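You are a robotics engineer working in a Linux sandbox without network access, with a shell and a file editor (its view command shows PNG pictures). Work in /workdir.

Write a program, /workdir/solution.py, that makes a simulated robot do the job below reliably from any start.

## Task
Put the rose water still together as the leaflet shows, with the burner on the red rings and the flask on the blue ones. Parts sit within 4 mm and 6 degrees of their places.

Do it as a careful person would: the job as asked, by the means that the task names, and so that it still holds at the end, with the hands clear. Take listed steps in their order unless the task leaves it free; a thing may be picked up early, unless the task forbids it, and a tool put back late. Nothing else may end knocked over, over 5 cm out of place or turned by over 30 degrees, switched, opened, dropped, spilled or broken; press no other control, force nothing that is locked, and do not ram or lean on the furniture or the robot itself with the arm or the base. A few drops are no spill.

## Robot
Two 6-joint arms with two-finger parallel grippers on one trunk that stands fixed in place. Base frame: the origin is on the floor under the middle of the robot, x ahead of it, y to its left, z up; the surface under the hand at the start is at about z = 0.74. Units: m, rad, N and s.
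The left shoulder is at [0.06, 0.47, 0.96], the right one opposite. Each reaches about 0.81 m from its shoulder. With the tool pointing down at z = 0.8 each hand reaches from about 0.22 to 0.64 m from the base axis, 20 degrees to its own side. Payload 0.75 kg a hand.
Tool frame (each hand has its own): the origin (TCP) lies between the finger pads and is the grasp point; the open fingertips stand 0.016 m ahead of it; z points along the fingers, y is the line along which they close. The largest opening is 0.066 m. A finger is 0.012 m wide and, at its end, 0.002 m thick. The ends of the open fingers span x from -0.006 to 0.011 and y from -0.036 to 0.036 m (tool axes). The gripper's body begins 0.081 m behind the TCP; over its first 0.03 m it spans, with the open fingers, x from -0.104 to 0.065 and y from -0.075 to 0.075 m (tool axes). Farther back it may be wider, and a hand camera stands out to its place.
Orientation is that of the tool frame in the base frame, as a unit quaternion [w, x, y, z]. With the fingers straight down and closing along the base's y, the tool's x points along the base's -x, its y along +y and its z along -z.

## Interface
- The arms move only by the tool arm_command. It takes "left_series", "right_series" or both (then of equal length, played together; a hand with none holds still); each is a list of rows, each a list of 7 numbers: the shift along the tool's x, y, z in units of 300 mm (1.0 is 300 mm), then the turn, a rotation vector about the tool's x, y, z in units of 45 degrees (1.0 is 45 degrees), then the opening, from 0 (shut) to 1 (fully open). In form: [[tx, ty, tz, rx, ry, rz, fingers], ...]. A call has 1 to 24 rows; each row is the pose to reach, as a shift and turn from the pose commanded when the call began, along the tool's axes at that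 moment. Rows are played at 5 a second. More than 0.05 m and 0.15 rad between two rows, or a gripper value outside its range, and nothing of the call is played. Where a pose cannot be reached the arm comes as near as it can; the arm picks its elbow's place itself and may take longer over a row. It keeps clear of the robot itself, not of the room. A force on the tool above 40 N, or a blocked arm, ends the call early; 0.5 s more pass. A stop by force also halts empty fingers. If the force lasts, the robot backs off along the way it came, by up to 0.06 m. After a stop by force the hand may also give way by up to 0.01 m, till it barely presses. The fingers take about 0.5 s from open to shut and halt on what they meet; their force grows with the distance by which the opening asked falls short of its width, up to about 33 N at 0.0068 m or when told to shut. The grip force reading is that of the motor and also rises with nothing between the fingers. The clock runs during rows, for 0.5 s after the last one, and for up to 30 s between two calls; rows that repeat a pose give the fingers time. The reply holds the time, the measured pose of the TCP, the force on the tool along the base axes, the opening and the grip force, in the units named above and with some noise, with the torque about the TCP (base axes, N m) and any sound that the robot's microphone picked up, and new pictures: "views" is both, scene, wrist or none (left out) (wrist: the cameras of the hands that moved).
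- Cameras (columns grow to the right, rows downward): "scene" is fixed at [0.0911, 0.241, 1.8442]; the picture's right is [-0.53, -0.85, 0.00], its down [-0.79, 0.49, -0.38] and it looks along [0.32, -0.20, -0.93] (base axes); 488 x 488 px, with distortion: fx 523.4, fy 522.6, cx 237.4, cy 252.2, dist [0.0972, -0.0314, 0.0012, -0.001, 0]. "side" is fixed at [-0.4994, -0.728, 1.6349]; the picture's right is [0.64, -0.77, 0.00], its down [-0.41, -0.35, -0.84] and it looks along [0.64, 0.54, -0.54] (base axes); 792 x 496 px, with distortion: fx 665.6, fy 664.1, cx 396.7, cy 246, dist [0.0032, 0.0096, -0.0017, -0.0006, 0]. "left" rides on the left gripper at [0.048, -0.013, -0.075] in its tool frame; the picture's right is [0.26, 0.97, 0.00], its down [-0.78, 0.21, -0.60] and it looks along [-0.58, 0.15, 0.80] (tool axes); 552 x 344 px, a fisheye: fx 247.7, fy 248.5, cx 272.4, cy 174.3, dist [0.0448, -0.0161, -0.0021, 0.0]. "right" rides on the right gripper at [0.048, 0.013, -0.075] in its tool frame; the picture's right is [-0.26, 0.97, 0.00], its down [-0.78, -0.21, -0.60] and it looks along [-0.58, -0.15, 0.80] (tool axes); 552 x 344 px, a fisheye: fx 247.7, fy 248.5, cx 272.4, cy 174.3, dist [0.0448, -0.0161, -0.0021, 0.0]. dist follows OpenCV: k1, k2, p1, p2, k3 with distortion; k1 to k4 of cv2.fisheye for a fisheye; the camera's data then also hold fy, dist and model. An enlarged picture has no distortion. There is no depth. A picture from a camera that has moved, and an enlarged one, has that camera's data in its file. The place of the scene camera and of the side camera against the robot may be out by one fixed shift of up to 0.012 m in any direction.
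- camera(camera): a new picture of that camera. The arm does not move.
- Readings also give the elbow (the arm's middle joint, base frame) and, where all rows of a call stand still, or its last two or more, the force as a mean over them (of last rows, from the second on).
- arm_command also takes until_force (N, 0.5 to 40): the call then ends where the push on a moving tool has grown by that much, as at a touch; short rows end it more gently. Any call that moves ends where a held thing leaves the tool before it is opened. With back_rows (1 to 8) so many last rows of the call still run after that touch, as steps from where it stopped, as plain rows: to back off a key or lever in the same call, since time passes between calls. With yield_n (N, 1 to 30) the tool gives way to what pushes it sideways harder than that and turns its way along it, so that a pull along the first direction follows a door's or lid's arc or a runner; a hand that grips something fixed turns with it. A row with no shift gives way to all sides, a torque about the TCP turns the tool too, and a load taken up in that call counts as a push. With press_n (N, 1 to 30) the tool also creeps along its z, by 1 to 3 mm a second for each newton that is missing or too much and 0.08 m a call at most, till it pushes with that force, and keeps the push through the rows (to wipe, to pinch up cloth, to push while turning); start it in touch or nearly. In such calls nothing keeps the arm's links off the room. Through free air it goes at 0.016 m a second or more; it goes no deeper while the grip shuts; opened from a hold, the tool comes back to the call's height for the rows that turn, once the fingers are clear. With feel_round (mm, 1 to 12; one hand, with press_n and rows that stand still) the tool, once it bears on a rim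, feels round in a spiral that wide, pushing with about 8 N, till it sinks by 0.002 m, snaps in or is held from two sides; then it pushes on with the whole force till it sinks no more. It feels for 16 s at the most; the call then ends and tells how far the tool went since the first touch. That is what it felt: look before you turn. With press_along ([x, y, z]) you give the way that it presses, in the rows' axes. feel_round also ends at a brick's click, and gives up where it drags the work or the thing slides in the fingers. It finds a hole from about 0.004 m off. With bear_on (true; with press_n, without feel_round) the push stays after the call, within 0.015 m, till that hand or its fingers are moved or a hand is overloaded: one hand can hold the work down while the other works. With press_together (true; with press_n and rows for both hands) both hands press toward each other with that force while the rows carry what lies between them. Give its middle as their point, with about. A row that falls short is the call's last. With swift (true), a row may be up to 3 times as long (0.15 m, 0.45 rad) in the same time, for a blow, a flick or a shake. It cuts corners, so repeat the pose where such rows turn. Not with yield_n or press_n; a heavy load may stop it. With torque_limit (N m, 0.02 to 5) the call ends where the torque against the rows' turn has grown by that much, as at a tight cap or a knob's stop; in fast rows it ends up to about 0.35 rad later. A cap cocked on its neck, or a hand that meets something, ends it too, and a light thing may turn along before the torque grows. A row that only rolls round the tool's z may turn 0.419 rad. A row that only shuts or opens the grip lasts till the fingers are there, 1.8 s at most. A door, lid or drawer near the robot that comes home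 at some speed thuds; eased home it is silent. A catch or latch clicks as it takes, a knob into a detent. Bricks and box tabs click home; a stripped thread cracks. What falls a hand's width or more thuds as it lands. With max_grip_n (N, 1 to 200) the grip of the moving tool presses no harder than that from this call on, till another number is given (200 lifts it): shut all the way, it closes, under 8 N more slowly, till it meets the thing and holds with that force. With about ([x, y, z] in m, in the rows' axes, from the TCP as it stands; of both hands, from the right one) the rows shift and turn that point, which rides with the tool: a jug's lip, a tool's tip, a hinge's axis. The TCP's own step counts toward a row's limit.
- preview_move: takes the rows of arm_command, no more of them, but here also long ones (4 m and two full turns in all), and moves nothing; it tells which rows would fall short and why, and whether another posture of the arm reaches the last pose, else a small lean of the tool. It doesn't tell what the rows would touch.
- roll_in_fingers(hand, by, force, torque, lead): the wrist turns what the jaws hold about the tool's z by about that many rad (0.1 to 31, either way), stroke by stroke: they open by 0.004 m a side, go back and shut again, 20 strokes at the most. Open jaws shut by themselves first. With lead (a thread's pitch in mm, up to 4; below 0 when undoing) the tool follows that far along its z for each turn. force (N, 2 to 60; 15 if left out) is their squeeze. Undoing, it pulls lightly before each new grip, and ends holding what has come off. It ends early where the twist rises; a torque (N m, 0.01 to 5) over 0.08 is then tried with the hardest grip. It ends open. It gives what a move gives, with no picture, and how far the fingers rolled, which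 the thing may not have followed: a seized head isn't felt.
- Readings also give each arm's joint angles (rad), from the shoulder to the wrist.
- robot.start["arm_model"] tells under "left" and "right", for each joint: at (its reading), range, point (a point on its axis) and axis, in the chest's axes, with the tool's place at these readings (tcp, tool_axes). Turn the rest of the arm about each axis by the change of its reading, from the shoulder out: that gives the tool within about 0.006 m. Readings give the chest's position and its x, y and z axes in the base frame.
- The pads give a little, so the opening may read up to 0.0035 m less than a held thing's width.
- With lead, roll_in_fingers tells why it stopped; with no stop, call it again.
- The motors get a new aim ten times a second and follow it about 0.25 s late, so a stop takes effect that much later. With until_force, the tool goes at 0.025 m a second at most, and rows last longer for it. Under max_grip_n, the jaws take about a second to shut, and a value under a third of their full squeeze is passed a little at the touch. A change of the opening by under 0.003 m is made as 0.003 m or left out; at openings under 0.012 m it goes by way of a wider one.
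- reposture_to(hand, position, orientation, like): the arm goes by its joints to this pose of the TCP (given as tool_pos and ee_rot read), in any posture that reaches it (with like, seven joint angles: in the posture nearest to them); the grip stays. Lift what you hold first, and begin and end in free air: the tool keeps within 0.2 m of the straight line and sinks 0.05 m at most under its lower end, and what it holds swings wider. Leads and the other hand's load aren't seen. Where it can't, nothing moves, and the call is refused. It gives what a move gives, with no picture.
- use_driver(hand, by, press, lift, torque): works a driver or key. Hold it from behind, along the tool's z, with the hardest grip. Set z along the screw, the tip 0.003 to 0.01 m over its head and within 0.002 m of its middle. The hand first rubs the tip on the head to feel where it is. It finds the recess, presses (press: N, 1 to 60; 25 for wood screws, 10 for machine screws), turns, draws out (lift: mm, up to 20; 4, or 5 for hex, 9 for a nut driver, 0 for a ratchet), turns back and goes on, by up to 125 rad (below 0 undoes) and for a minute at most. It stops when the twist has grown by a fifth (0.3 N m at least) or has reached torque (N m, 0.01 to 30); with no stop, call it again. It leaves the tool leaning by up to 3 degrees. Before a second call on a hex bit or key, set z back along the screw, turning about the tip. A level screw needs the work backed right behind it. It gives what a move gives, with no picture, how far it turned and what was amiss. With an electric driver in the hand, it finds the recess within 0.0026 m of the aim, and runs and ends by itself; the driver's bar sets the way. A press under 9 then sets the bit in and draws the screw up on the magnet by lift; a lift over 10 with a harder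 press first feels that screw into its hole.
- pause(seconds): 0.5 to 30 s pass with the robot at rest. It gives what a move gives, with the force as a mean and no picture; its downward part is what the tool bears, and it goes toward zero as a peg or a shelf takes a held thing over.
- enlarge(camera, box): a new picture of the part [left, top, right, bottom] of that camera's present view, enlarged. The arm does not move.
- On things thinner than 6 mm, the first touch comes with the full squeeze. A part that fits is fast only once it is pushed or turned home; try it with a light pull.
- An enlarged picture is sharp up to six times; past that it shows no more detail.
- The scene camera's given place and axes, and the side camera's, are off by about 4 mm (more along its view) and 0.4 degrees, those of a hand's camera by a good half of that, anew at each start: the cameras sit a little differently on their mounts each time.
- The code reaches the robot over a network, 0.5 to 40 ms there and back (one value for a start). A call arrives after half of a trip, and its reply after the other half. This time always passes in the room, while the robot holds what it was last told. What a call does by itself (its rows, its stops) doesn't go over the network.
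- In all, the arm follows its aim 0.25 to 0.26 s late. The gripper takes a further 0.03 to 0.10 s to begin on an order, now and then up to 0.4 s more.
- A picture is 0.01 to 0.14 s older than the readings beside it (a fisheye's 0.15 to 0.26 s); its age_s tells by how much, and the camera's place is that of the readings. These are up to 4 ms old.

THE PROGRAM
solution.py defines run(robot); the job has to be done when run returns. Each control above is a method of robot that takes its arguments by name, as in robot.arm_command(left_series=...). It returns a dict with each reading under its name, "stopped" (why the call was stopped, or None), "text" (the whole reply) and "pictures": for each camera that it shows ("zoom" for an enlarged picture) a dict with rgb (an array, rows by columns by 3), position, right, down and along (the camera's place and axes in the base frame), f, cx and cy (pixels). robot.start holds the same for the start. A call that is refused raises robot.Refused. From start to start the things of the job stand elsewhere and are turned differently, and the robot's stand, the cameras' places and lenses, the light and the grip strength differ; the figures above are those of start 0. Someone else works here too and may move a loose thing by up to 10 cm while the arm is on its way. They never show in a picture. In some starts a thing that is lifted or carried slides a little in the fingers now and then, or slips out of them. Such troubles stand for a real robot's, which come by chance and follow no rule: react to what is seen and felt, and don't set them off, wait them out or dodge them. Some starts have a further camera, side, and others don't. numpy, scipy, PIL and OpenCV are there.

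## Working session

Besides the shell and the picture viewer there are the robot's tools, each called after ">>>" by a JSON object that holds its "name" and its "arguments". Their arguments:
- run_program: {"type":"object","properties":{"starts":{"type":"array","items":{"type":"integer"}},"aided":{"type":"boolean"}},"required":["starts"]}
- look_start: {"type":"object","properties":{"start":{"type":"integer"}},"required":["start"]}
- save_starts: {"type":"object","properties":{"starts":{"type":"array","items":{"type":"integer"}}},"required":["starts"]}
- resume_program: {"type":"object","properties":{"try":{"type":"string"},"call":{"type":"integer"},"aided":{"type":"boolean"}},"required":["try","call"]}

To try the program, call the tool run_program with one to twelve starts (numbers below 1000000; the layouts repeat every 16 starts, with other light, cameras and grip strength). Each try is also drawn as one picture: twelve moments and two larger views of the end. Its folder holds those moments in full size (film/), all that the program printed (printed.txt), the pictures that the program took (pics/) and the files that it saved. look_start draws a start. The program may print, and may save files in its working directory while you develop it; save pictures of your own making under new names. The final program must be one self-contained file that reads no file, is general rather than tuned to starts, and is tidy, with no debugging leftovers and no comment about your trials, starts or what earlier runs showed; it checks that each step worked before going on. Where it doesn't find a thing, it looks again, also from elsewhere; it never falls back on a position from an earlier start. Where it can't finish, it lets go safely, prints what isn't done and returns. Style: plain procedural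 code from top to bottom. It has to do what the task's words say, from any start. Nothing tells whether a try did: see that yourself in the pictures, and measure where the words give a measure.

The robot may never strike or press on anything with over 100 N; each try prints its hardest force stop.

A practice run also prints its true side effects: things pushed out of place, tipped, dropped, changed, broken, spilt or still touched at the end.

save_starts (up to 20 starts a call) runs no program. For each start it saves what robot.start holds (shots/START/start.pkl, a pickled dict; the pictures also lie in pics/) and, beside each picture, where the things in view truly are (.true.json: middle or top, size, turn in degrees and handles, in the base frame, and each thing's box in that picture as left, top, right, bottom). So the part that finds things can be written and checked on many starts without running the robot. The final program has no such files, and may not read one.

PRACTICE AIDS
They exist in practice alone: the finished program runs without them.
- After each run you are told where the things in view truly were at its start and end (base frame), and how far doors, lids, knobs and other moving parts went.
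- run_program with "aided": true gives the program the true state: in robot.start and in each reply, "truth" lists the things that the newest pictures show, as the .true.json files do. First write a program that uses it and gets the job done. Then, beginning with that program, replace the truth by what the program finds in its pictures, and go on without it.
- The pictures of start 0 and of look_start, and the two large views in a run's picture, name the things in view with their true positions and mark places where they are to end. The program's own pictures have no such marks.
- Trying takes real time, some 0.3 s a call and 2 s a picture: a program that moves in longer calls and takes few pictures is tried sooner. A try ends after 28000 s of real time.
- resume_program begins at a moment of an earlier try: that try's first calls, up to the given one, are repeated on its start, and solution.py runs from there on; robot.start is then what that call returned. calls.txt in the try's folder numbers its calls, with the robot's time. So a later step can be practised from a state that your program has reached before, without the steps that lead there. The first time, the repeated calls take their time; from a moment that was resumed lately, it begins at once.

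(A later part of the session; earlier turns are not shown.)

```bash
cd /workdir && ls && wc -l src/* && cat src/50_survey.py
```

```text
__pycache__
build.sh
dev
mont.py
pics
runs
shots
solution.py
src
start0
v
   101 src/00_head.py
   135 src/10_solid.py
    22 src/15_dist.py
    55 src/20_tables.py
    55 src/21_shapes.py
    57 src/22_job.py
    67 src/25_arm.py
   164 src/27_world.py
   212 src/30_vision.py
    93 src/35_space.py
   111 src/40_motion.py
   165 src/45_look.py
   381 src/50_survey.py
   333 src/60_plan.py
   205 src/70_work.py
    80 src/80_run.py
  2236 total
# ---------------------------------------------------------------- finding things

AREA = np.array([(0.15, -0.66), (1.1, 0.64)])
GRAIN = 0.8 * MM
BORDER = 110


def top_view(robot, world, camera):
    """A camera's enlarged pictures of the table, joined into one view straight down."""
    eye, lens = where(world, camera + " eye"), world["lenses"][camera]
    down = pose(eye[:3, 3], about(0, np.pi))
    set_frame(world, camera + " top eye", inverse(eye) @ down, parent=camera + " eye")
    xs, ys = np.arange(*AREA[:, 0], GRAIN), np.arange(*AREA[::-1, 1], -GRAIN)
    to_eye = inverse(eye)[:3] @ [[GRAIN, 0, xs[0]], [0, -GRAIN, ys[0]], [0, 0, TABLE], [0, 0, 1]]
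    spots = np.mgrid[50:len(xs) - 50:20, 50:len(ys) - 50:20, 1:2].reshape(3, -1).T @ to_eye.T
    pixels, size = project(lens, spots[spots[:, 2] > 0.7 * norm(spots)]), lens["rgb"].shape[1::-1]
    pixels = pixels[np.all((pixels > 0) & (pixels < size), axis=1)]
    first, total = pixels.min(axis=0), np.zeros((len(ys), len(xs), 4), np.float32)
    for cell in np.unique((pixels - first) // 132, axis=0):
        x, y = (int(value) for value in np.clip(first + cell * 132 - 10, 0, np.subtract(size, 152)))
        tile = robot.enlarge(camera=camera, box=[x, y, x + 152, y + 152])["pictures"]["zoom"]
        to_tile = [[tile["f"], 0, tile["cx"] - 0.5], [0, tile.get("fy", tile["f"]), tile["cy"] - 0.5], UP]
        fade = np.outer(*map(np.bartlett, tile["rgb"].shape[:2]))[..., None]
        total += cv2.warpPerspective(np.float32(np.dstack([tile["rgb"] * fade, fade])), to_tile @ to_eye,
                                     (len(xs), len(ys)), flags=cv2.INTER_LINEAR | cv2.WARP_INVERSE_MAP)
    return view_of({"rgb": np.uint8(total[..., :3] / (total[..., 3:] + 1e-9)),
                    "f": (eye[2, 3] - TABLE) / GRAIN, "cx": (eye[0, 3] - xs[0]) / GRAIN + 0.5,
                    "cy": (ys[0] - eye[1, 3]) / GRAIN + 0.5}, camera + " top")


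# Colours as log(red / green), log(blue / green) and log(green), each less that of the boards'
# mats, and how widely each of the three varies over a thing.
COPPER, STEEL = (0.56, -0.46, -0.55, 0.16, 0.14, 0.55), (0.09, -0.06, 0.4, 0.07, 0.08, 0.35)
COLOURS = {
    "base": (0.08, -0.05, 0.24, 0.04, 0.04, 0.25), "stove": (0.09, -0.03, -0.9, 0.06, 0.06, 0.35),
    "tripod": (0.09, -0.03, -0.45, 0.06, 0.06, 0.4), "boiler": COPPER, "bucket": COPPER,
    "dome": COPPER, "pipe": COPPER, "coil": COPPER, "column": (0.26, -0.72, -0.45, 0.09, 0.2, 0.4),
    "burner": (0.28, -0.86, -0.2, 0.08, 0.16, 0.4), "basket": (0.45, 0.05, -0.4, 0.35, 0.16, 0.4),
    "flask": (-0.38, 0.53, -0.3, 0.13, 0.13, 0.4), "funnel": STEEL, "thermometer": STEEL,
    "wick": STEEL,
}
HUE_BIN = (0.06, 0.06, 0.2)
# Scores from which a find is taken as sure, and as worth a closer look.
SURE, LIKELY = 0.63, 0.42


def pixels_of(world, view, points):
    return project(view, apply(inverse(where(world, view["eye"])), points))


def point_at(world, view, pixels, height):
    eye = where(world, view["eye"])
    rays = (pixels + 0.5 - [view["cx"], view["cy"]]) @ eye[:3, :2].T + view["f"] * eye[:3, 2]
    return eye[:3, 3] + rays * (height - eye[2, 3]) / rays[..., 2:]


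def sampled(image, pixels):
    return cv2.remap(image, np.float32(pixels[None]), None, cv2.INTER_LINEAR)[0]


def ground(world, points):
    """The height of the table, a board or the base under each point."""
    heights = np.full(len(points), TABLE)
    for name, size in (*[(board, (140, 150, 10)) for board in SOCKETS], ("base", (128, 62, 16))):
        if name in world["pose"]:
            local = apply(inverse(where(world, name)), points)
            heights[np.all(np.abs(local[:, :2]) < np.multiply(size[:2], MM), axis=1)] += size[2] * MM
    return heights


def hover(world, name, t):
    """How far a part at the pose t would be above the ground."""
    corners = apply(t, SHAPES[name]["hull"])
    return np.min(corners[:, 2] - ground(world, corners))


def weight_height(name, tilts):
    """How high a part's weight is over a flat top, for these turns about its x axis."""
    corners = SHAPES[name]["hull"] - SHAPES[name]["skin"].mean(axis=0) * UP
    return -np.min(about(0, tilts)[:, 2] @ corners.T, axis=1)


@functools.cache
def resting_tilts(name, margin):
    """The turns about its x axis in which a part lies on a flat top, even if rocked by margin degrees."""
    tilts = np.arange(-179, 181) * DEG
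    heights = weight_height(name, tilts)
    hollow = np.all([np.roll(heights, side * step) < np.roll(heights, side * (step + 1))
                     for step in range(margin) for side in (-1, 1)], axis=0)
    return tilts[hollow & (np.abs(np.cos(tilts)) < 0.5 if name == "pipe" else tilts >= 0)]


def lying_tilts(name):
    """The tilts in which a part may be found: upright, or in any way that it can lie."""
    return np.array([0] + [tilt for tilt in resting_tilts(name, 3) if abs(tilt) > 40 * DEG])


def oddness(name, rotations):
    """How unlikely it is to find a thing turned like this."""
    tilts = angle_between(rotations[..., :3, 2], UP)
    askew = np.abs(tilts[..., None] - lying_tilts(name)).min(axis=-1)
    return 0.15 * askew + 0.015 * tilts ** 2


def turns_for(tilts, step, is_round=True):
    """Rotations with these tilts toward all sides, about a step apart."""
    counts = np.ceil(2 * np.pi * (np.sin(tilts) + 1e-6 if is_round else np.ones(len(tilts))) / step)
    return np.array([about(2, 2 * np.pi * k / count) @ about(0, tilt)
                     for tilt, count in zip(tilts, counts) for k in np.arange(count)])


@functools.cache
def likely_turns(name, propped):
    """The rotations in which to look for a thing: as it lies flat, or propped on a board's edge."""
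    if name not in STEPS:
        return about(2, np.arange(*((0, 360, 3) if name == "base" else (-116, -63, 1))) * DEG)
    step = np.clip(6 * MM / SHAPES[name]["radius"], 4 * DEG, 14 * DEG)
    slants = np.arange(step, 29 * DEG, step) if propped and name != "pipe" else np.zeros(0)
    return turns_for(np.add.outer(lying_tilts(name), np.r_[0, slants, -slants]).ravel(), step, name != "pipe")


def read_colours(world, view):
    """Gives a top view its hues at half size, and how common each is on the table or by its edge."""
    logs = np.log(np.float32(cv2.pyrDown(view["rgb"])) + 10)
    mat = np.mgrid[-120:121:10, -120:121:10, 10:11].reshape(3, -1).T * MM
    mats = np.vstack([sampled(logs, pixels_of(world, view, apply(where(world, board), mat)) / 2)
                      for board in SOCKETS])
    mats = mats[mats[:, 1] > np.percentile(mats[:, 1], 90) - 0.6]
    hues = (logs - np.median(mats, axis=0)) @ np.float32([[1, 0, 0], [-1, -1, 1], [0, 1, 0]])
    spots = point_at(world, view, 2 * np.indices(hues.shape[1::-1]).T, TABLE)
    if "edge" not in world:
        rows = np.abs(spots[:, 0, 1]) < 0.45
        wood = cv2.erode(np.uint8(hues[rows] @ [0.5, 1, 0] < -0.08), np.ones((9, 5)))
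        world["edge"] = spots[rows][0, int(np.median(wood.argmax(axis=1))) - 2, 0]
    on_table = (np.abs(spots[..., 0] - world["edge"] - 0.28) < 0.29) & (np.abs(spots[..., 1]) < SIDEWAYS)
    on_table &= cv2.erode(logs[..., 1], np.ones((7, 7))) > np.log(10.5)
    patches = cv2.connectedComponents(np.uint8((hues[..., 0] > 0.25) & (hues[..., 1] > 0.06)))[1]
    cloth = np.uint8((patches > 0) & (np.bincount(patches.ravel())[patches] > 1300))
    on_table &= cv2.distanceTransform(1 - cloth, cv2.DIST_L2, 3) > 13
    zones = on_table * (1 + (spots[..., 0] < world["edge"] + 4 * MM))
    bins = np.int32(np.clip(hues / HUE_BIN + 24, 0, 47)) @ [48 * 48, 48, 1] * 3 + zones
    common = np.bincount(bins.ravel())[bins] / np.bincount(zones.ravel())[zones] / np.prod(HUE_BIN)
    view.update(hues=hues, spots=spots, common=np.float32(common), open=on_table)


def colour_odds(view, name):
    """How likely each pixel that is still unexplained shows the thing."""
    mean, spread = np.float32(COLOURS[name]).reshape(2, 3)
    density = np.exp(-0.5 * norm((view["hues"] - mean) / spread) ** 2) / (16 * spread.prod())
    return view["open"] * density / (density + view["common"] + 0.006 / spread.prod())


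def covered(world, view, name):
    """A window of a top view at half size, and the pixels in it that a thing covers."""
    t = where(world, name)
    pixels = pixels_of(world, view, apply(t, SHAPES[name]["hull"]))[:, ::-1] / 2
    low = np.clip(pixels.min(axis=0) - 8, 0, np.subtract(view["open"].shape, 2))
    window = tuple(map(slice, np.int32(low), np.int32(np.maximum(pixels.max(axis=0) + 8, low + 2))))
    spots = apply(inverse(t), view["spots"][window].reshape(-1, 3))
    hidden = hides(SHAPES[name], spots, apply(inverse(t), where(world, view["eye"])[:3, 3]))
    return window, hidden.reshape(view["open"][window].shape)


def explain(world, view, name):
    """Takes the pixels of a known thing, or the edges of a flat one, out of the search."""
    window, inside = covered(world, view, name)
    marks = np.zeros(view["open"].shape, np.uint8)
    marks[window] = inside
    if name == "base" or name in SOCKETS:
        marks = cv2.morphologyEx(marks, cv2.MORPH_GRADIENT, np.ones((3, 3)))
        for line in outlines(world, [view], [name]):
            strokes = line["pixels"][:, None] + line["normals"][:, None, ::-1] * [[2, -2], [-2, 2]]
            cv2.polylines(marks, np.int32(strokes / 2 + 0.5), False, 1)
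    view["open"] &= cv2.dilate(marks, np.ones((3, 3))) == 0


@functools.cache
def sketch(name, eye):
    """A hundred short strokes along a thing's edges as seen from an eye, and the amount of edge."""
    points, tangents, weights = edges(SHAPES[name], np.array(eye))
    i = evenly(weights, 100)
    return np.vstack([points[i], points[i] + MM * tangents[i]]), weights.sum()


def richness(name, amount):
    """A match counts for more, the more of a thing's edges it takes in."""
    return (amount / sketch(name, (0.3, 0.3, 1))[1]) ** 0.3


def scan(world, view, name, evidence, pixel, reach, rotations):
    """Slides a thing's outlines over the evidence round a pixel; the best score and pose of each."""
    shape, eye = SHAPES[name], where(world, view["eye"])
    half, found = int(reach / GRAIN / 2), []
    windows = np.lib.stride_tricks.sliding_window_view(evidence, (2 * half + 1,) * 2, axis=(1, 2))
    to_eye = eye[:3, 3] - point_at(world, view, pixel, TABLE)
    if name in STEPS and name != "pipe":
        rotations = rotations @ about(2, heading(to_eye @ rotations))
    heights = TABLE + 5 * MM * (name in STEPS) - np.min(
        rotations[:, 2] @ (shape["hull"] - shape["middle"]).T, axis=1, keepdims=True)
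    seen_as = inverse(eye) @ pose(point_at(world, view, pixel, heights), rotations) @ pose(-shape["middle"])
    for rotation, t in zip(rotations, seen_as):
        strokes, amount = sketch(name, tuple(np.round(to_eye @ rotation * 20) / 20))
        here, ahead = project(view, apply(t, strokes)).reshape(2, -1, 2)
        slopes = np.round(heading(ahead - here) * 8 / np.pi + 4).astype(int) % 8
        corners = np.round(here / 2).astype(int) + BORDER - half
        scores = windows[(slopes, *np.clip(corners, 0, np.subtract(windows.shape[1:3], 1)).T)].mean(axis=0)
        found.append((2 * scores.max() * richness(name, amount), *divmod(scores.argmax(), len(scores))))
    found = np.array(found)
    places = point_at(world, view, pixel + 2 * (found[:, 1:] - half), heights)
    return zip(found[:, 0] - oddness(name, rotations), pose(places, rotations))


def best_of(name, found, count, per_place):
    """The poses with the best scores that differ from each other."""
    chosen, axis = [], 0 if name in ("base", "pipe", *FIXTURES) else 2
    for _, guess in sorted(found, key=lambda item: -item[0]):
        near = [t for t in chosen if norm(t[:3, 3] - guess[:3, 3]) < 0.7 * SHAPES[name]["radius"]]
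        if len(near) < per_place and all(t[:3, axis] @ guess[:3, axis] < 0.98 for t in near):
            chosen.append(guess)
        if len(chosen) == count:
            break
    return chosen


def refine(world, view, name, guess, odds):
    """Fits a thing from a guess at its middle and rotation; gives a score and its pose."""
    trial, t = snapshot(world), guess @ pose(-SHAPES[name]["middle"])
    trial["cov"] *= 0
    ray = where(world, view["eye"])[:3, 3] - guess[:3, 3]
    for _ in range(2):
        if name in STEPS:
            set_frame(trial, name, shifted(t, -hover(world, name, t) * ray / ray[2]),
                      np.array([2, 2, 1, 100, 100, 100]) / 1000)
        else:
            set_frame(trial, name, t, ROUGHLY[0])
        fit(trial, [view], [name])
        t = where(trial, name)
    score, amount = match_of(trial, [view], [name])
    score *= richness(name, amount)
    if name in STEPS and amount:
        window, inside = covered(trial, view, name)
        around = cv2.distanceTransform(np.uint8(~inside), cv2.DIST_L2, 3)
        tint, spill = (odds[window][some].sum() / max(1, some.sum())
                       for some in (inside, (around > 1) & (around < 6)))
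        clash = -clearance(world, apply(t, SHAPES[name]["skin"]), 0, things(world, name, *SOCKETS), -3 * MM) - 3 * MM
        pixels = outline(trial, view, name)["pixels"]
        score *= min(1, 0.5 + sampled(np.float32(view["open"]), pixels / 2).mean())
        score += 0.4 * (tint - spill) - oddness(name, t) - 20 * clash
    elif name == "base":
        rings = SHAPES[name]["creases"][SHAPES[name]["creases"][:, 2] > 18 * MM, :3]
        hues = sampled(view["hues"], pixels_of(world, view, apply(t, rings)) / 2)
        score += min(0, np.mean((hues[:, 1] - hues[:, 0]) * np.sign(rings[:, 0])) - 0.1)
    return score, t


def detect(world, view, name):
    """Looks for a thing all over a top view; gives the best score and pose."""
    radius, evidence, odds = SHAPES[name]["radius"], edge_maps(view, 1), None
    if name in FIXTURES:
        before, *way, reach = FIXTURES[name]
        places = [np.r_[where(world, before)[:2, 3] + way, TABLE + SHAPES[name]["middle"][2]]]
    else:
        reach, places, odds = 0.012 + 0.7 * radius, [], colour_odds(view, name)
        evidence = evidence * np.float32(0.3 * view["open"] + 0.7 * cv2.dilate(odds, np.ones((5, 5))))[..., None]
        size = (int(min(radius, 0.05) / GRAIN) | 1,) * 2
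        blobs = np.sqrt(np.abs(cv2.blur(np.maximum(evidence, 0) ** 2, size))).sum(axis=2)
        for _ in range(16):
            at = cv2.minMaxLoc(blobs)[3]
            places.append(view["spots"][at[::-1]])
            cv2.circle(blobs, at, int(0.6 * reach / GRAIN), 0, -1)
    if radius > 0.03:
        evidence = (evidence + cv2.blur(cv2.dilate(evidence, np.ones((3, 3))), (3, 3))) / 2
    evidence = np.pad(evidence.T.copy(), ((0, 0), (BORDER, BORDER), (BORDER, BORDER)))
    for propped in (False, True):
        found = [item for pixel in pixels_of(world, view, np.array(places))
                 for item in scan(world, view, name, evidence, pixel, reach, likely_turns(name, propped))]
        reach, places = 0.015, [t[:3, 3] for t in best_of(name, found, 3, 1)]
    found = [refine(world, view, name, guess, odds)
             for guess in best_of(name, found, 8 if name in STEPS else 2, 5)]
    if name in ("coil", "tripod"):
        spins = about(2, np.arange(1, 8) * np.pi / 4 / WAYS_ROUND.get(name, 1))
        found += [refine(world, view, name, t @ pose(SHAPES[name]["middle"], spin), odds)
                  for t in best_of(name, found, 2, 2) for spin in spins]
    return max(found, key=lambda item: item[0])


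def check_table(world, view):
    """Places the scene camera anew by the known things, and notes those that it no longer sees."""
    loosen(world, "scene eye", (5 * MM, 0.3 * DEG))
    fit(world, [view], things(world, *world["lost"]))
    for name in things(world, *FIXTURES, *world["lost"]):
        if (not riders(world, name) and in_sight(world, view, name)
                and not confirm(snapshot(world), [view], name, AT_REST)):
            world["lost"].add(name)
    for name in world["lost"].intersection(things(world)):
        if not seated(world, name) and not riders(world, name):
            del world["pose"][name], world["parent"][name]


def search_table(world, view, scores):
    """Looks for the lost things in a top view, and enters each where it has scored best so far."""
    for name in FIXTURES:
        if name in world["lost"]:
            set_frame(world, name, detect(world, view, name)[1], (3 * MM, 2 * DEG))
            world["lost"].remove(name)
    read_colours(world, view)
    for name in world["pose"]:
        if name in SHAPES and name not in world["lost"]:
            explain(world, view, name)
    for name in [name for name in COLOURS if name in world["lost"]]:
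        score, t = detect(world, view, name)
        if score > (SURE + 0.08 if seated(world, name) else scores.get(name, LIKELY)):
            if seated(world, name):
                world["lost"].update([STEPS[name][0], *riders(world, name)])
            set_frame(world, name, t, (3 * MM, 3 * DEG))
            explain(world, view, name)
            scores[name] = score
            if score > SURE or name == "base":
                world["lost"].remove(name)


def search_seats(robot, world):
    """Looks for each lost part in its seat, where that is ready for it."""
    for name, (host, *_) in STEPS.items():
        if name in world["lost"] and (host == "base" or seated(world, host)):
            before = [world[key].get(name) for key in ("pose", "parent")]
            set_frame(world, name, shifted(seat_of(world, name), 2 * MM * UP))
            if (any(examine(robot, world, name, hands) > 0.52 for hands in (HANDS, HANDS[::-1]))
                    or world["tried"][name] and examine_all_round(robot, world, name, HANDS) > 0.58):
                world["lost"].remove(name)
                note_seat(world, name)
            elif before[0] is None:
                del world["pose"][name], world["parent"][name]
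            else:
                set_frame(world, name, before[0], (2 * MM, 2 * DEG), before[1])


def overlook(robot, world, hand):
    """Has a hand look down on its side of the table, from another place in each survey."""
    side, out = np.sign(SHOULDER[hand][1]), (0.35, 0.27, 0.19)[world["surveys"] % 3]
    travel(robot, world, hand, pointing((world["edge"] + 0.065, side * out, 1.08), -0.3 * side, 0))
    look_around(robot, world, hand)


def cross_check(robot, world):
    """Looks at the loose parts with the hands' cameras; gives those that these do not confirm."""
    doubtful = [name for name in things(world) if name in STEPS and not seated(world, name)]
    for hand in HANDS:
        lens = {**world["lenses"][hand], "eye": hand + " eye"}
        own_side = any(middle(world, name)[1] * SHOULDER[hand][1] > 0 for name in doubtful)
        for station in [overlook] * own_side + [watch]:
            station(robot, world, hand)
            doubtful = [name for name in doubtful
                        if not (range_of(world, hand, name) < 0.55 and in_sight(world, lens, name)
                                and examine(robot, world, name, [hand]))]
    return doubtful


def survey(robot, world):
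    """Finds all things: from above, and those still in doubt also with the hands' cameras."""
    for hand in HANDS:
        park(robot, world, hand)
    view, scores = top_view(robot, world, "scene"), {}
    if things(world):
        check_table(world, view)
        world["strayed"] |= world["lost"]
    search_table(world, view, scores)
    world.update(surveys=world["surveys"] + 1, thud=False)
    for name in cross_check(robot, world):
        world["lost"].add(name)
        scores[name] = min(SURE, scores.get(name, SURE))
    if "base" in world["pose"]:
        search_seats(robot, world)
    for hand in HANDS[::-1]:
        if world["lost"]:
            overlook(robot, world, hand)
            search_table(world, top_view(robot, world, hand), scores)
            watch(robot, world, hand)
    world["lost"].difference_update(things(world))
```

```bash
cd /workdir && cat src/80_run.py src/70_work.py
```

```text
# ---------------------------------------------------------------- the whole job

MOST_TRIES = 26
MOST_DRAGS = 8


def free_hand(robot, world, hand):
    """After a mishap: puts down what a hand still holds, opens it and raises it."""
    take_reading(world, hand, robot.pause(seconds=1))
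    name, arm = held_by(world, hand), world[hand]
    if name and arm["width"] > EMPTY:
        with contextlib.suppress(Trouble):
            lift(robot, world, hand, name)
        steady = resting_tilts(name, STEADY)
        goals = resting_poses(world, name, np.union1d(steady, np.outer([0, 0.3, 0.6], steady[:2])))
        set_down(robot, world, hand, name, goals, 4 * EXTRA_MOVE * shakiness(name, goals))
    elif name:
        del world["pose"][name], world["parent"][name]
        world["lost"].add(name)
    elif not arm["opening"]:
        open_hand(robot, world, hand)
    if arm_gap(world, hand, arm["q"], WIDEST, things(world)) < 0.02:
        withdraw(robot, world, hand)


def advance(robot, world, name):
    """Makes the next move toward seating a part."""
    for needed in ("base", name):
        if needed not in world["pose"]:
            lose(world, needed)
    drag = not riders(world, "base") and len(world["tried"]["base"]) < MOST_DRAGS and plan_drag(world)
    if drag:
        drag_base(robot, world, *drag)
    else:
        blocker = in_the_way(world, name)
        move(robot, world, blocker or name, aside=bool(blocker))


def inspect(robot, world):
    """Looks the finished still over from both sides; tells whether its outer parts still sit true."""
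    for hand in HANDS:
        watch(robot, world, hand)
    for name in ("funnel", "pipe", "thermometer"):
        check_still(robot, world, name, "right")
    return all(note_seat(world, name) for name in ("funnel", "pipe", "thermometer"))


def run(robot):
    world = new_world(robot.start)
    tries, unsure, checked = collections.Counter(), True, False
    while not checked:
        name = next((name for name in STEPS if not seated(world, name)), None)
        tries[name] += 1
        if tries[name] > MOST_TRIES:
            break
        try:
            if unsure:
                for hand in HANDS:
                    free_hand(robot, world, hand)
                survey(robot, world)
                unsure = False
            elif name:
                advance(robot, world, name)
                unsure = bool(world["lost"]) or world["thud"]
            else:
                checked = inspect(robot, world)
        except (Trouble, robot.Refused) as trouble:
            print(f"Looking again, as {trouble}.")
            unsure = True
    for step in (free_hand, park):
        for hand in HANDS:
            try:
                step(robot, world, hand)
            except (Trouble, robot.Refused) as trouble:
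                print(f"The {hand} hand is not clear, as {trouble}.")
    left_out = [name for name in STEPS if not seated(world, name)]
    if left_out:
        print("Not done; these parts are not in place:", ", ".join(left_out))
    else:
        print("The still is put together" + ("." if checked else ", but the last look did not confirm it."))
# ---------------------------------------------------------------- picking and placing

EMPTY = 0.7 * MM


def check_hold(robot, world, hand, name, cameras):
    """Measures how a part sits in the fingers."""
    grip = world[hand]["grip"]
    if world[hand]["width"] < EMPTY:
        raise Trouble(f"the {name} is not in the fingers")
    if not sight(robot, world, name, cameras, IN_HAND, grip["pad"]):
        raise Trouble(f"the {name} is not seen in the fingers")


def approach(robot, world, hand, name, grip):
    """Comes up to a thing and looks at it closely; tells whether it lies as the grip needs."""
    if not held_by(world, other(hand)):
        crowded = norm((middle(world, name) - watch_place(other(hand)))[:2]) < 0.22
        (park if crowded else watch)(robot, world, other(hand))
    planned, opening = where(world, name) @ grip["tool"], grip["opening"]
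    travel(robot, world, hand, backed(planned, STANDOFF), opening)
    look_around(robot, world, hand)
    if name in world["strayed"] and name != "base":
        examine_all_round(robot, world, name, [hand])
    if not examine(robot, world, name, [hand]):
        lose(world, name)
    world["lost"].discard(name)
    tool = where(world, name) @ grip["tool"]
    change = difference(backed(tool, STANDOFF), where(world, hand))
    cost = awkwardness(world, hand, tool[None], opening, obstacles(world, hand, name), 0, True)[0]
    return norm(change[:3]) < 0.02 and norm(change[3:]) < 12 * DEG and cost < 3 * EXTRA_MOVE


def grasp(robot, world, hand, name, grip):
    """Moves in from close by, looking once more on the way, and shuts the fingers on a thing."""
    world[hand]["grip"] = grip
    world["tried"][name].append((where(world, name) @ grip["tool"])[:3, :3])
    settle(robot, world, hand, backed(where(world, name) @ grip["tool"], 0.02), grip["pad"], 4 * MM)
    if not sight(robot, world, name, [hand], AT_REST):
        lose(world, name)
    goal, tolerance = where(world, name) @ grip["tool"], np.full(3, 1.6 * MM)
    if name == "base":
        goal, tolerance = shifted(goal, -3 * MM * UP), tolerance * [3, 3, 8]
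    settle(robot, world, hand, goal, grip["pad"], tolerance)
    set_fingers(robot, world, hand, grip["width"] + 3 * MM)
    set_fingers(robot, world, hand, 0)
    if abs(world[hand]["width"] - grip["width"]) > 7 * MM:
        world["strayed"].add(name)
        raise Trouble(f"the fingers did not shut on the {name}")


def lift(robot, world, hand, name):
    """Raises the held part just clear of what is round it."""
    rises = np.array([LIFT, 0.02, 0.012, 0.06, 0.09])
    skin = apply(where(world, name), SHAPES[name]["skin"])
    gaps = clearance(world, skin + rises[:, None, None] * UP, 0, things(world))
    glide(robot, world, hand, shifted(where(world, hand), rises[np.argmax(gaps > 7 * MM)] * UP), 0.008)
    check_hold(robot, world, hand, name, [hand])


def spin_costs(world, hand, name, goal, rise):
    """The turns about its own axis with which the held part could come to goal, and their costs."""
    count = WAYS_ROUND.get(name, 48)
    spins = pose(rotation=about(2, np.arange(count) * 2 * np.pi / count))
    return spins, awkwardness(world, hand, goal @ spins @ inverse(world["pose"][name]),
                              world[hand]["grip"]["opening"], things(world), rise, True)


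def open_hand(robot, world, hand):
    """Opens the fingers gently and backs them off."""
    width, grip = world[hand]["width"], world[hand]["grip"]
    set_fingers(robot, world, hand, width + 5 * MM)
    set_fingers(robot, world, hand, width + MM + grip["opening"] - grip["width"])
    glide(robot, world, hand, backed(where(world, hand), STANDOFF), 0.008)


def set_down(robot, world, hand, name, goals, risks):
    """Puts the held part down in the easiest of these poses."""
    options = [spin_costs(world, hand, name, goal, LIFT) for goal in goals]
    costs = np.array([cost + risk for (_, cost), risk in zip(options, risks)])
    if not np.isfinite(costs.min()):
        raise Trouble(f"the {name} cannot be put down as it is held")
    i, j = np.unravel_index(costs.argmin(), costs.shape)
    goal, pad = goals[i] @ options[i][0][j], world[hand]["grip"]["pad"]
    travel(robot, world, hand, shifted(goal, LIFT * UP) @ inverse(world["pose"][name]))
    look_around(robot, world, hand)
    sight(robot, world, name, [hand], IN_HAND, pad)
    with contextlib.suppress(Trouble):  # A stop on the way down means that the part has landed.
        for height in (8 * MM, -2 * MM):
            glide(robot, world, hand, shifted(goal, height * UP) @ inverse(world["pose"][name]), 0.004)
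    attach(world, name, None, (MM, 1.5 * DEG))
    open_hand(robot, world, hand)
    if not examine(robot, world, name, [hand]):
        lose(world, name)


def insert(robot, world, hand, name):
    """Lines the held part up over its seat and lowers it; tells whether it came to rest there."""
    clear, tight = np.array(STEPS[name][3:]) * MM
    cameras = [hand, other(hand)]
    spins, costs = spin_costs(world, hand, name, seat_of(world, name), clear + 0.012)
    if not np.isfinite(costs.min()):
        raise Trouble(f"the {name} cannot be seated as it is held")

    def tool_for(height):
        return shifted(seat_of(world, name), height * UP) @ spins[costs.argmin()] @ inverse(world["pose"][name])

    def height_now():
        return where(world, name)[2, 3] - seat_of(world, name)[2, 3]

    def line_up(height, tolerance):
        settle(robot, world, hand, tool_for(height), world["pose"][name][:3, 3], (tolerance, tolerance, 6 * MM))

    travel(robot, world, hand, tool_for(clear + 0.015))
    watch(robot, world, other(hand))
    check_hold(robot, world, hand, name, cameras)
    for host in [STEPS[name][0]] + ["coil"] * (name == "pipe"):
        check_still(robot, world, host, other(hand))
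    for height in np.arange(clear + 0.005, tight + 0.012, -0.02):
        line_up(height, 3 * MM)
    for _ in range(4):
        glide(robot, world, hand, tool_for(tight + 7 * MM))
        check_hold(robot, world, hand, name, cameras)
        line_up(tight + 3 * MM, 1.3 * MM)
        for height in [*np.arange(tight - 5 * MM, 2 * MM, -0.012), -MM]:
            glide(robot, world, hand, tool_for(height), 0.004)
            if height_now() > max(height, 0) + 3.5 * MM:
                break
        check_hold(robot, world, hand, name, cameras)
        if height_now() < 2.5 * MM:
            return True
    glide(robot, world, hand, tool_for(clear + 0.015))
    return False


def put_in_seat(robot, world, hand, name):
    if not any(insert(robot, world, hand, name) for _ in range(2)):
        raise Trouble(f"the {name} does not go in")
    attach(world, name, None, (MM, 1.5 * DEG))
    open_hand(robot, world, hand)
    if name in world["strayed"]:
        examine_all_round(robot, world, name, [other(hand), hand])
    check_still(robot, world, name, hand)
    note_seat(world, name)


def shove(robot, world, hand, name, start, shift):
    """Slowly pushes a part along with the fingertips."""
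    world["lost"].add(name)
    settle(robot, world, hand, start, 0.016 * UP, 2 * MM)
    glide(robot, world, hand, shifted(start, shift), 0.003)
    glide(robot, world, hand, backed(shifted(start, 0.6 * shift), STANDOFF), 0.008)


def move(robot, world, name, aside):
    """Takes a part one move on: to its seat, to where it can be gripped anew, or aside."""
    if name in world["strayed"] and name in things(world):
        hand, grip = plan_look(world, name)
        approach(robot, world, hand, name, grip)
    for looks in range(5):
        kind, hand, grip, goal = plan_move(world, name, aside)
        if approach(robot, world, hand, name, grip) and (looks or kind == "seat"):
            break
    else:
        raise Trouble(f"the {name} cannot be approached")
    if kind == "shove":
        shove(robot, world, hand, name, where(world, name) @ grip["tool"], goal)
        return
    grasp(robot, world, hand, name, grip)
    passed = held_by(world, other(hand))
    attach(world, name, hand, (MM, 1.5 * DEG))
    if passed:
        open_hand(robot, world, other(hand))
        watch(robot, world, other(hand))
    lift(robot, world, hand, name)
    if kind == "offer":
        travel(robot, world, hand, goal @ inverse(world["pose"][name]))
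        look_around(robot, world, hand)
        check_hold(robot, world, hand, name, [hand])
    elif kind == "rest":
        set_down(robot, world, hand, name, *goal)
    else:
        put_in_seat(robot, world, hand, name)


def drag_base(robot, world, hand, grip, way):
    """Slides the base along a way by one of its rings; the soft arm is led by what it lags."""
    if not approach(robot, world, hand, "base", grip):
        return
    grasp(robot, world, hand, "base", grip)
    world["lost"].add("base")
    arm, lag = world[hand], np.array([0, 0, -4 * MM, 0, 0, 0])
    tools = way @ inverse(way[0]) @ where(world, hand)
    sense = np.clip((reach(world, hand, tools[-1]) - arm["q"]) / 0.02, -1, 1)
    for tool in [*tools[3::3], *[tools[-1]] * 5]:
        q = reach(world, hand, nudged(tool, lag))
        play(robot, world, hand, np.linspace(arm["aim"], q + lead(world, hand, q, sense), 7)[1:])
        lag += 0.7 * difference(tool, where(world, hand))
        if norm(difference(tools[-1], where(world, hand))[:3]) < 6 * MM:
            break
    q = arm["q"]
    play(robot, world, hand, np.linspace(arm["aim"], q + lead(world, hand, q, 0), 8))
    open_hand(robot, world, hand)
```

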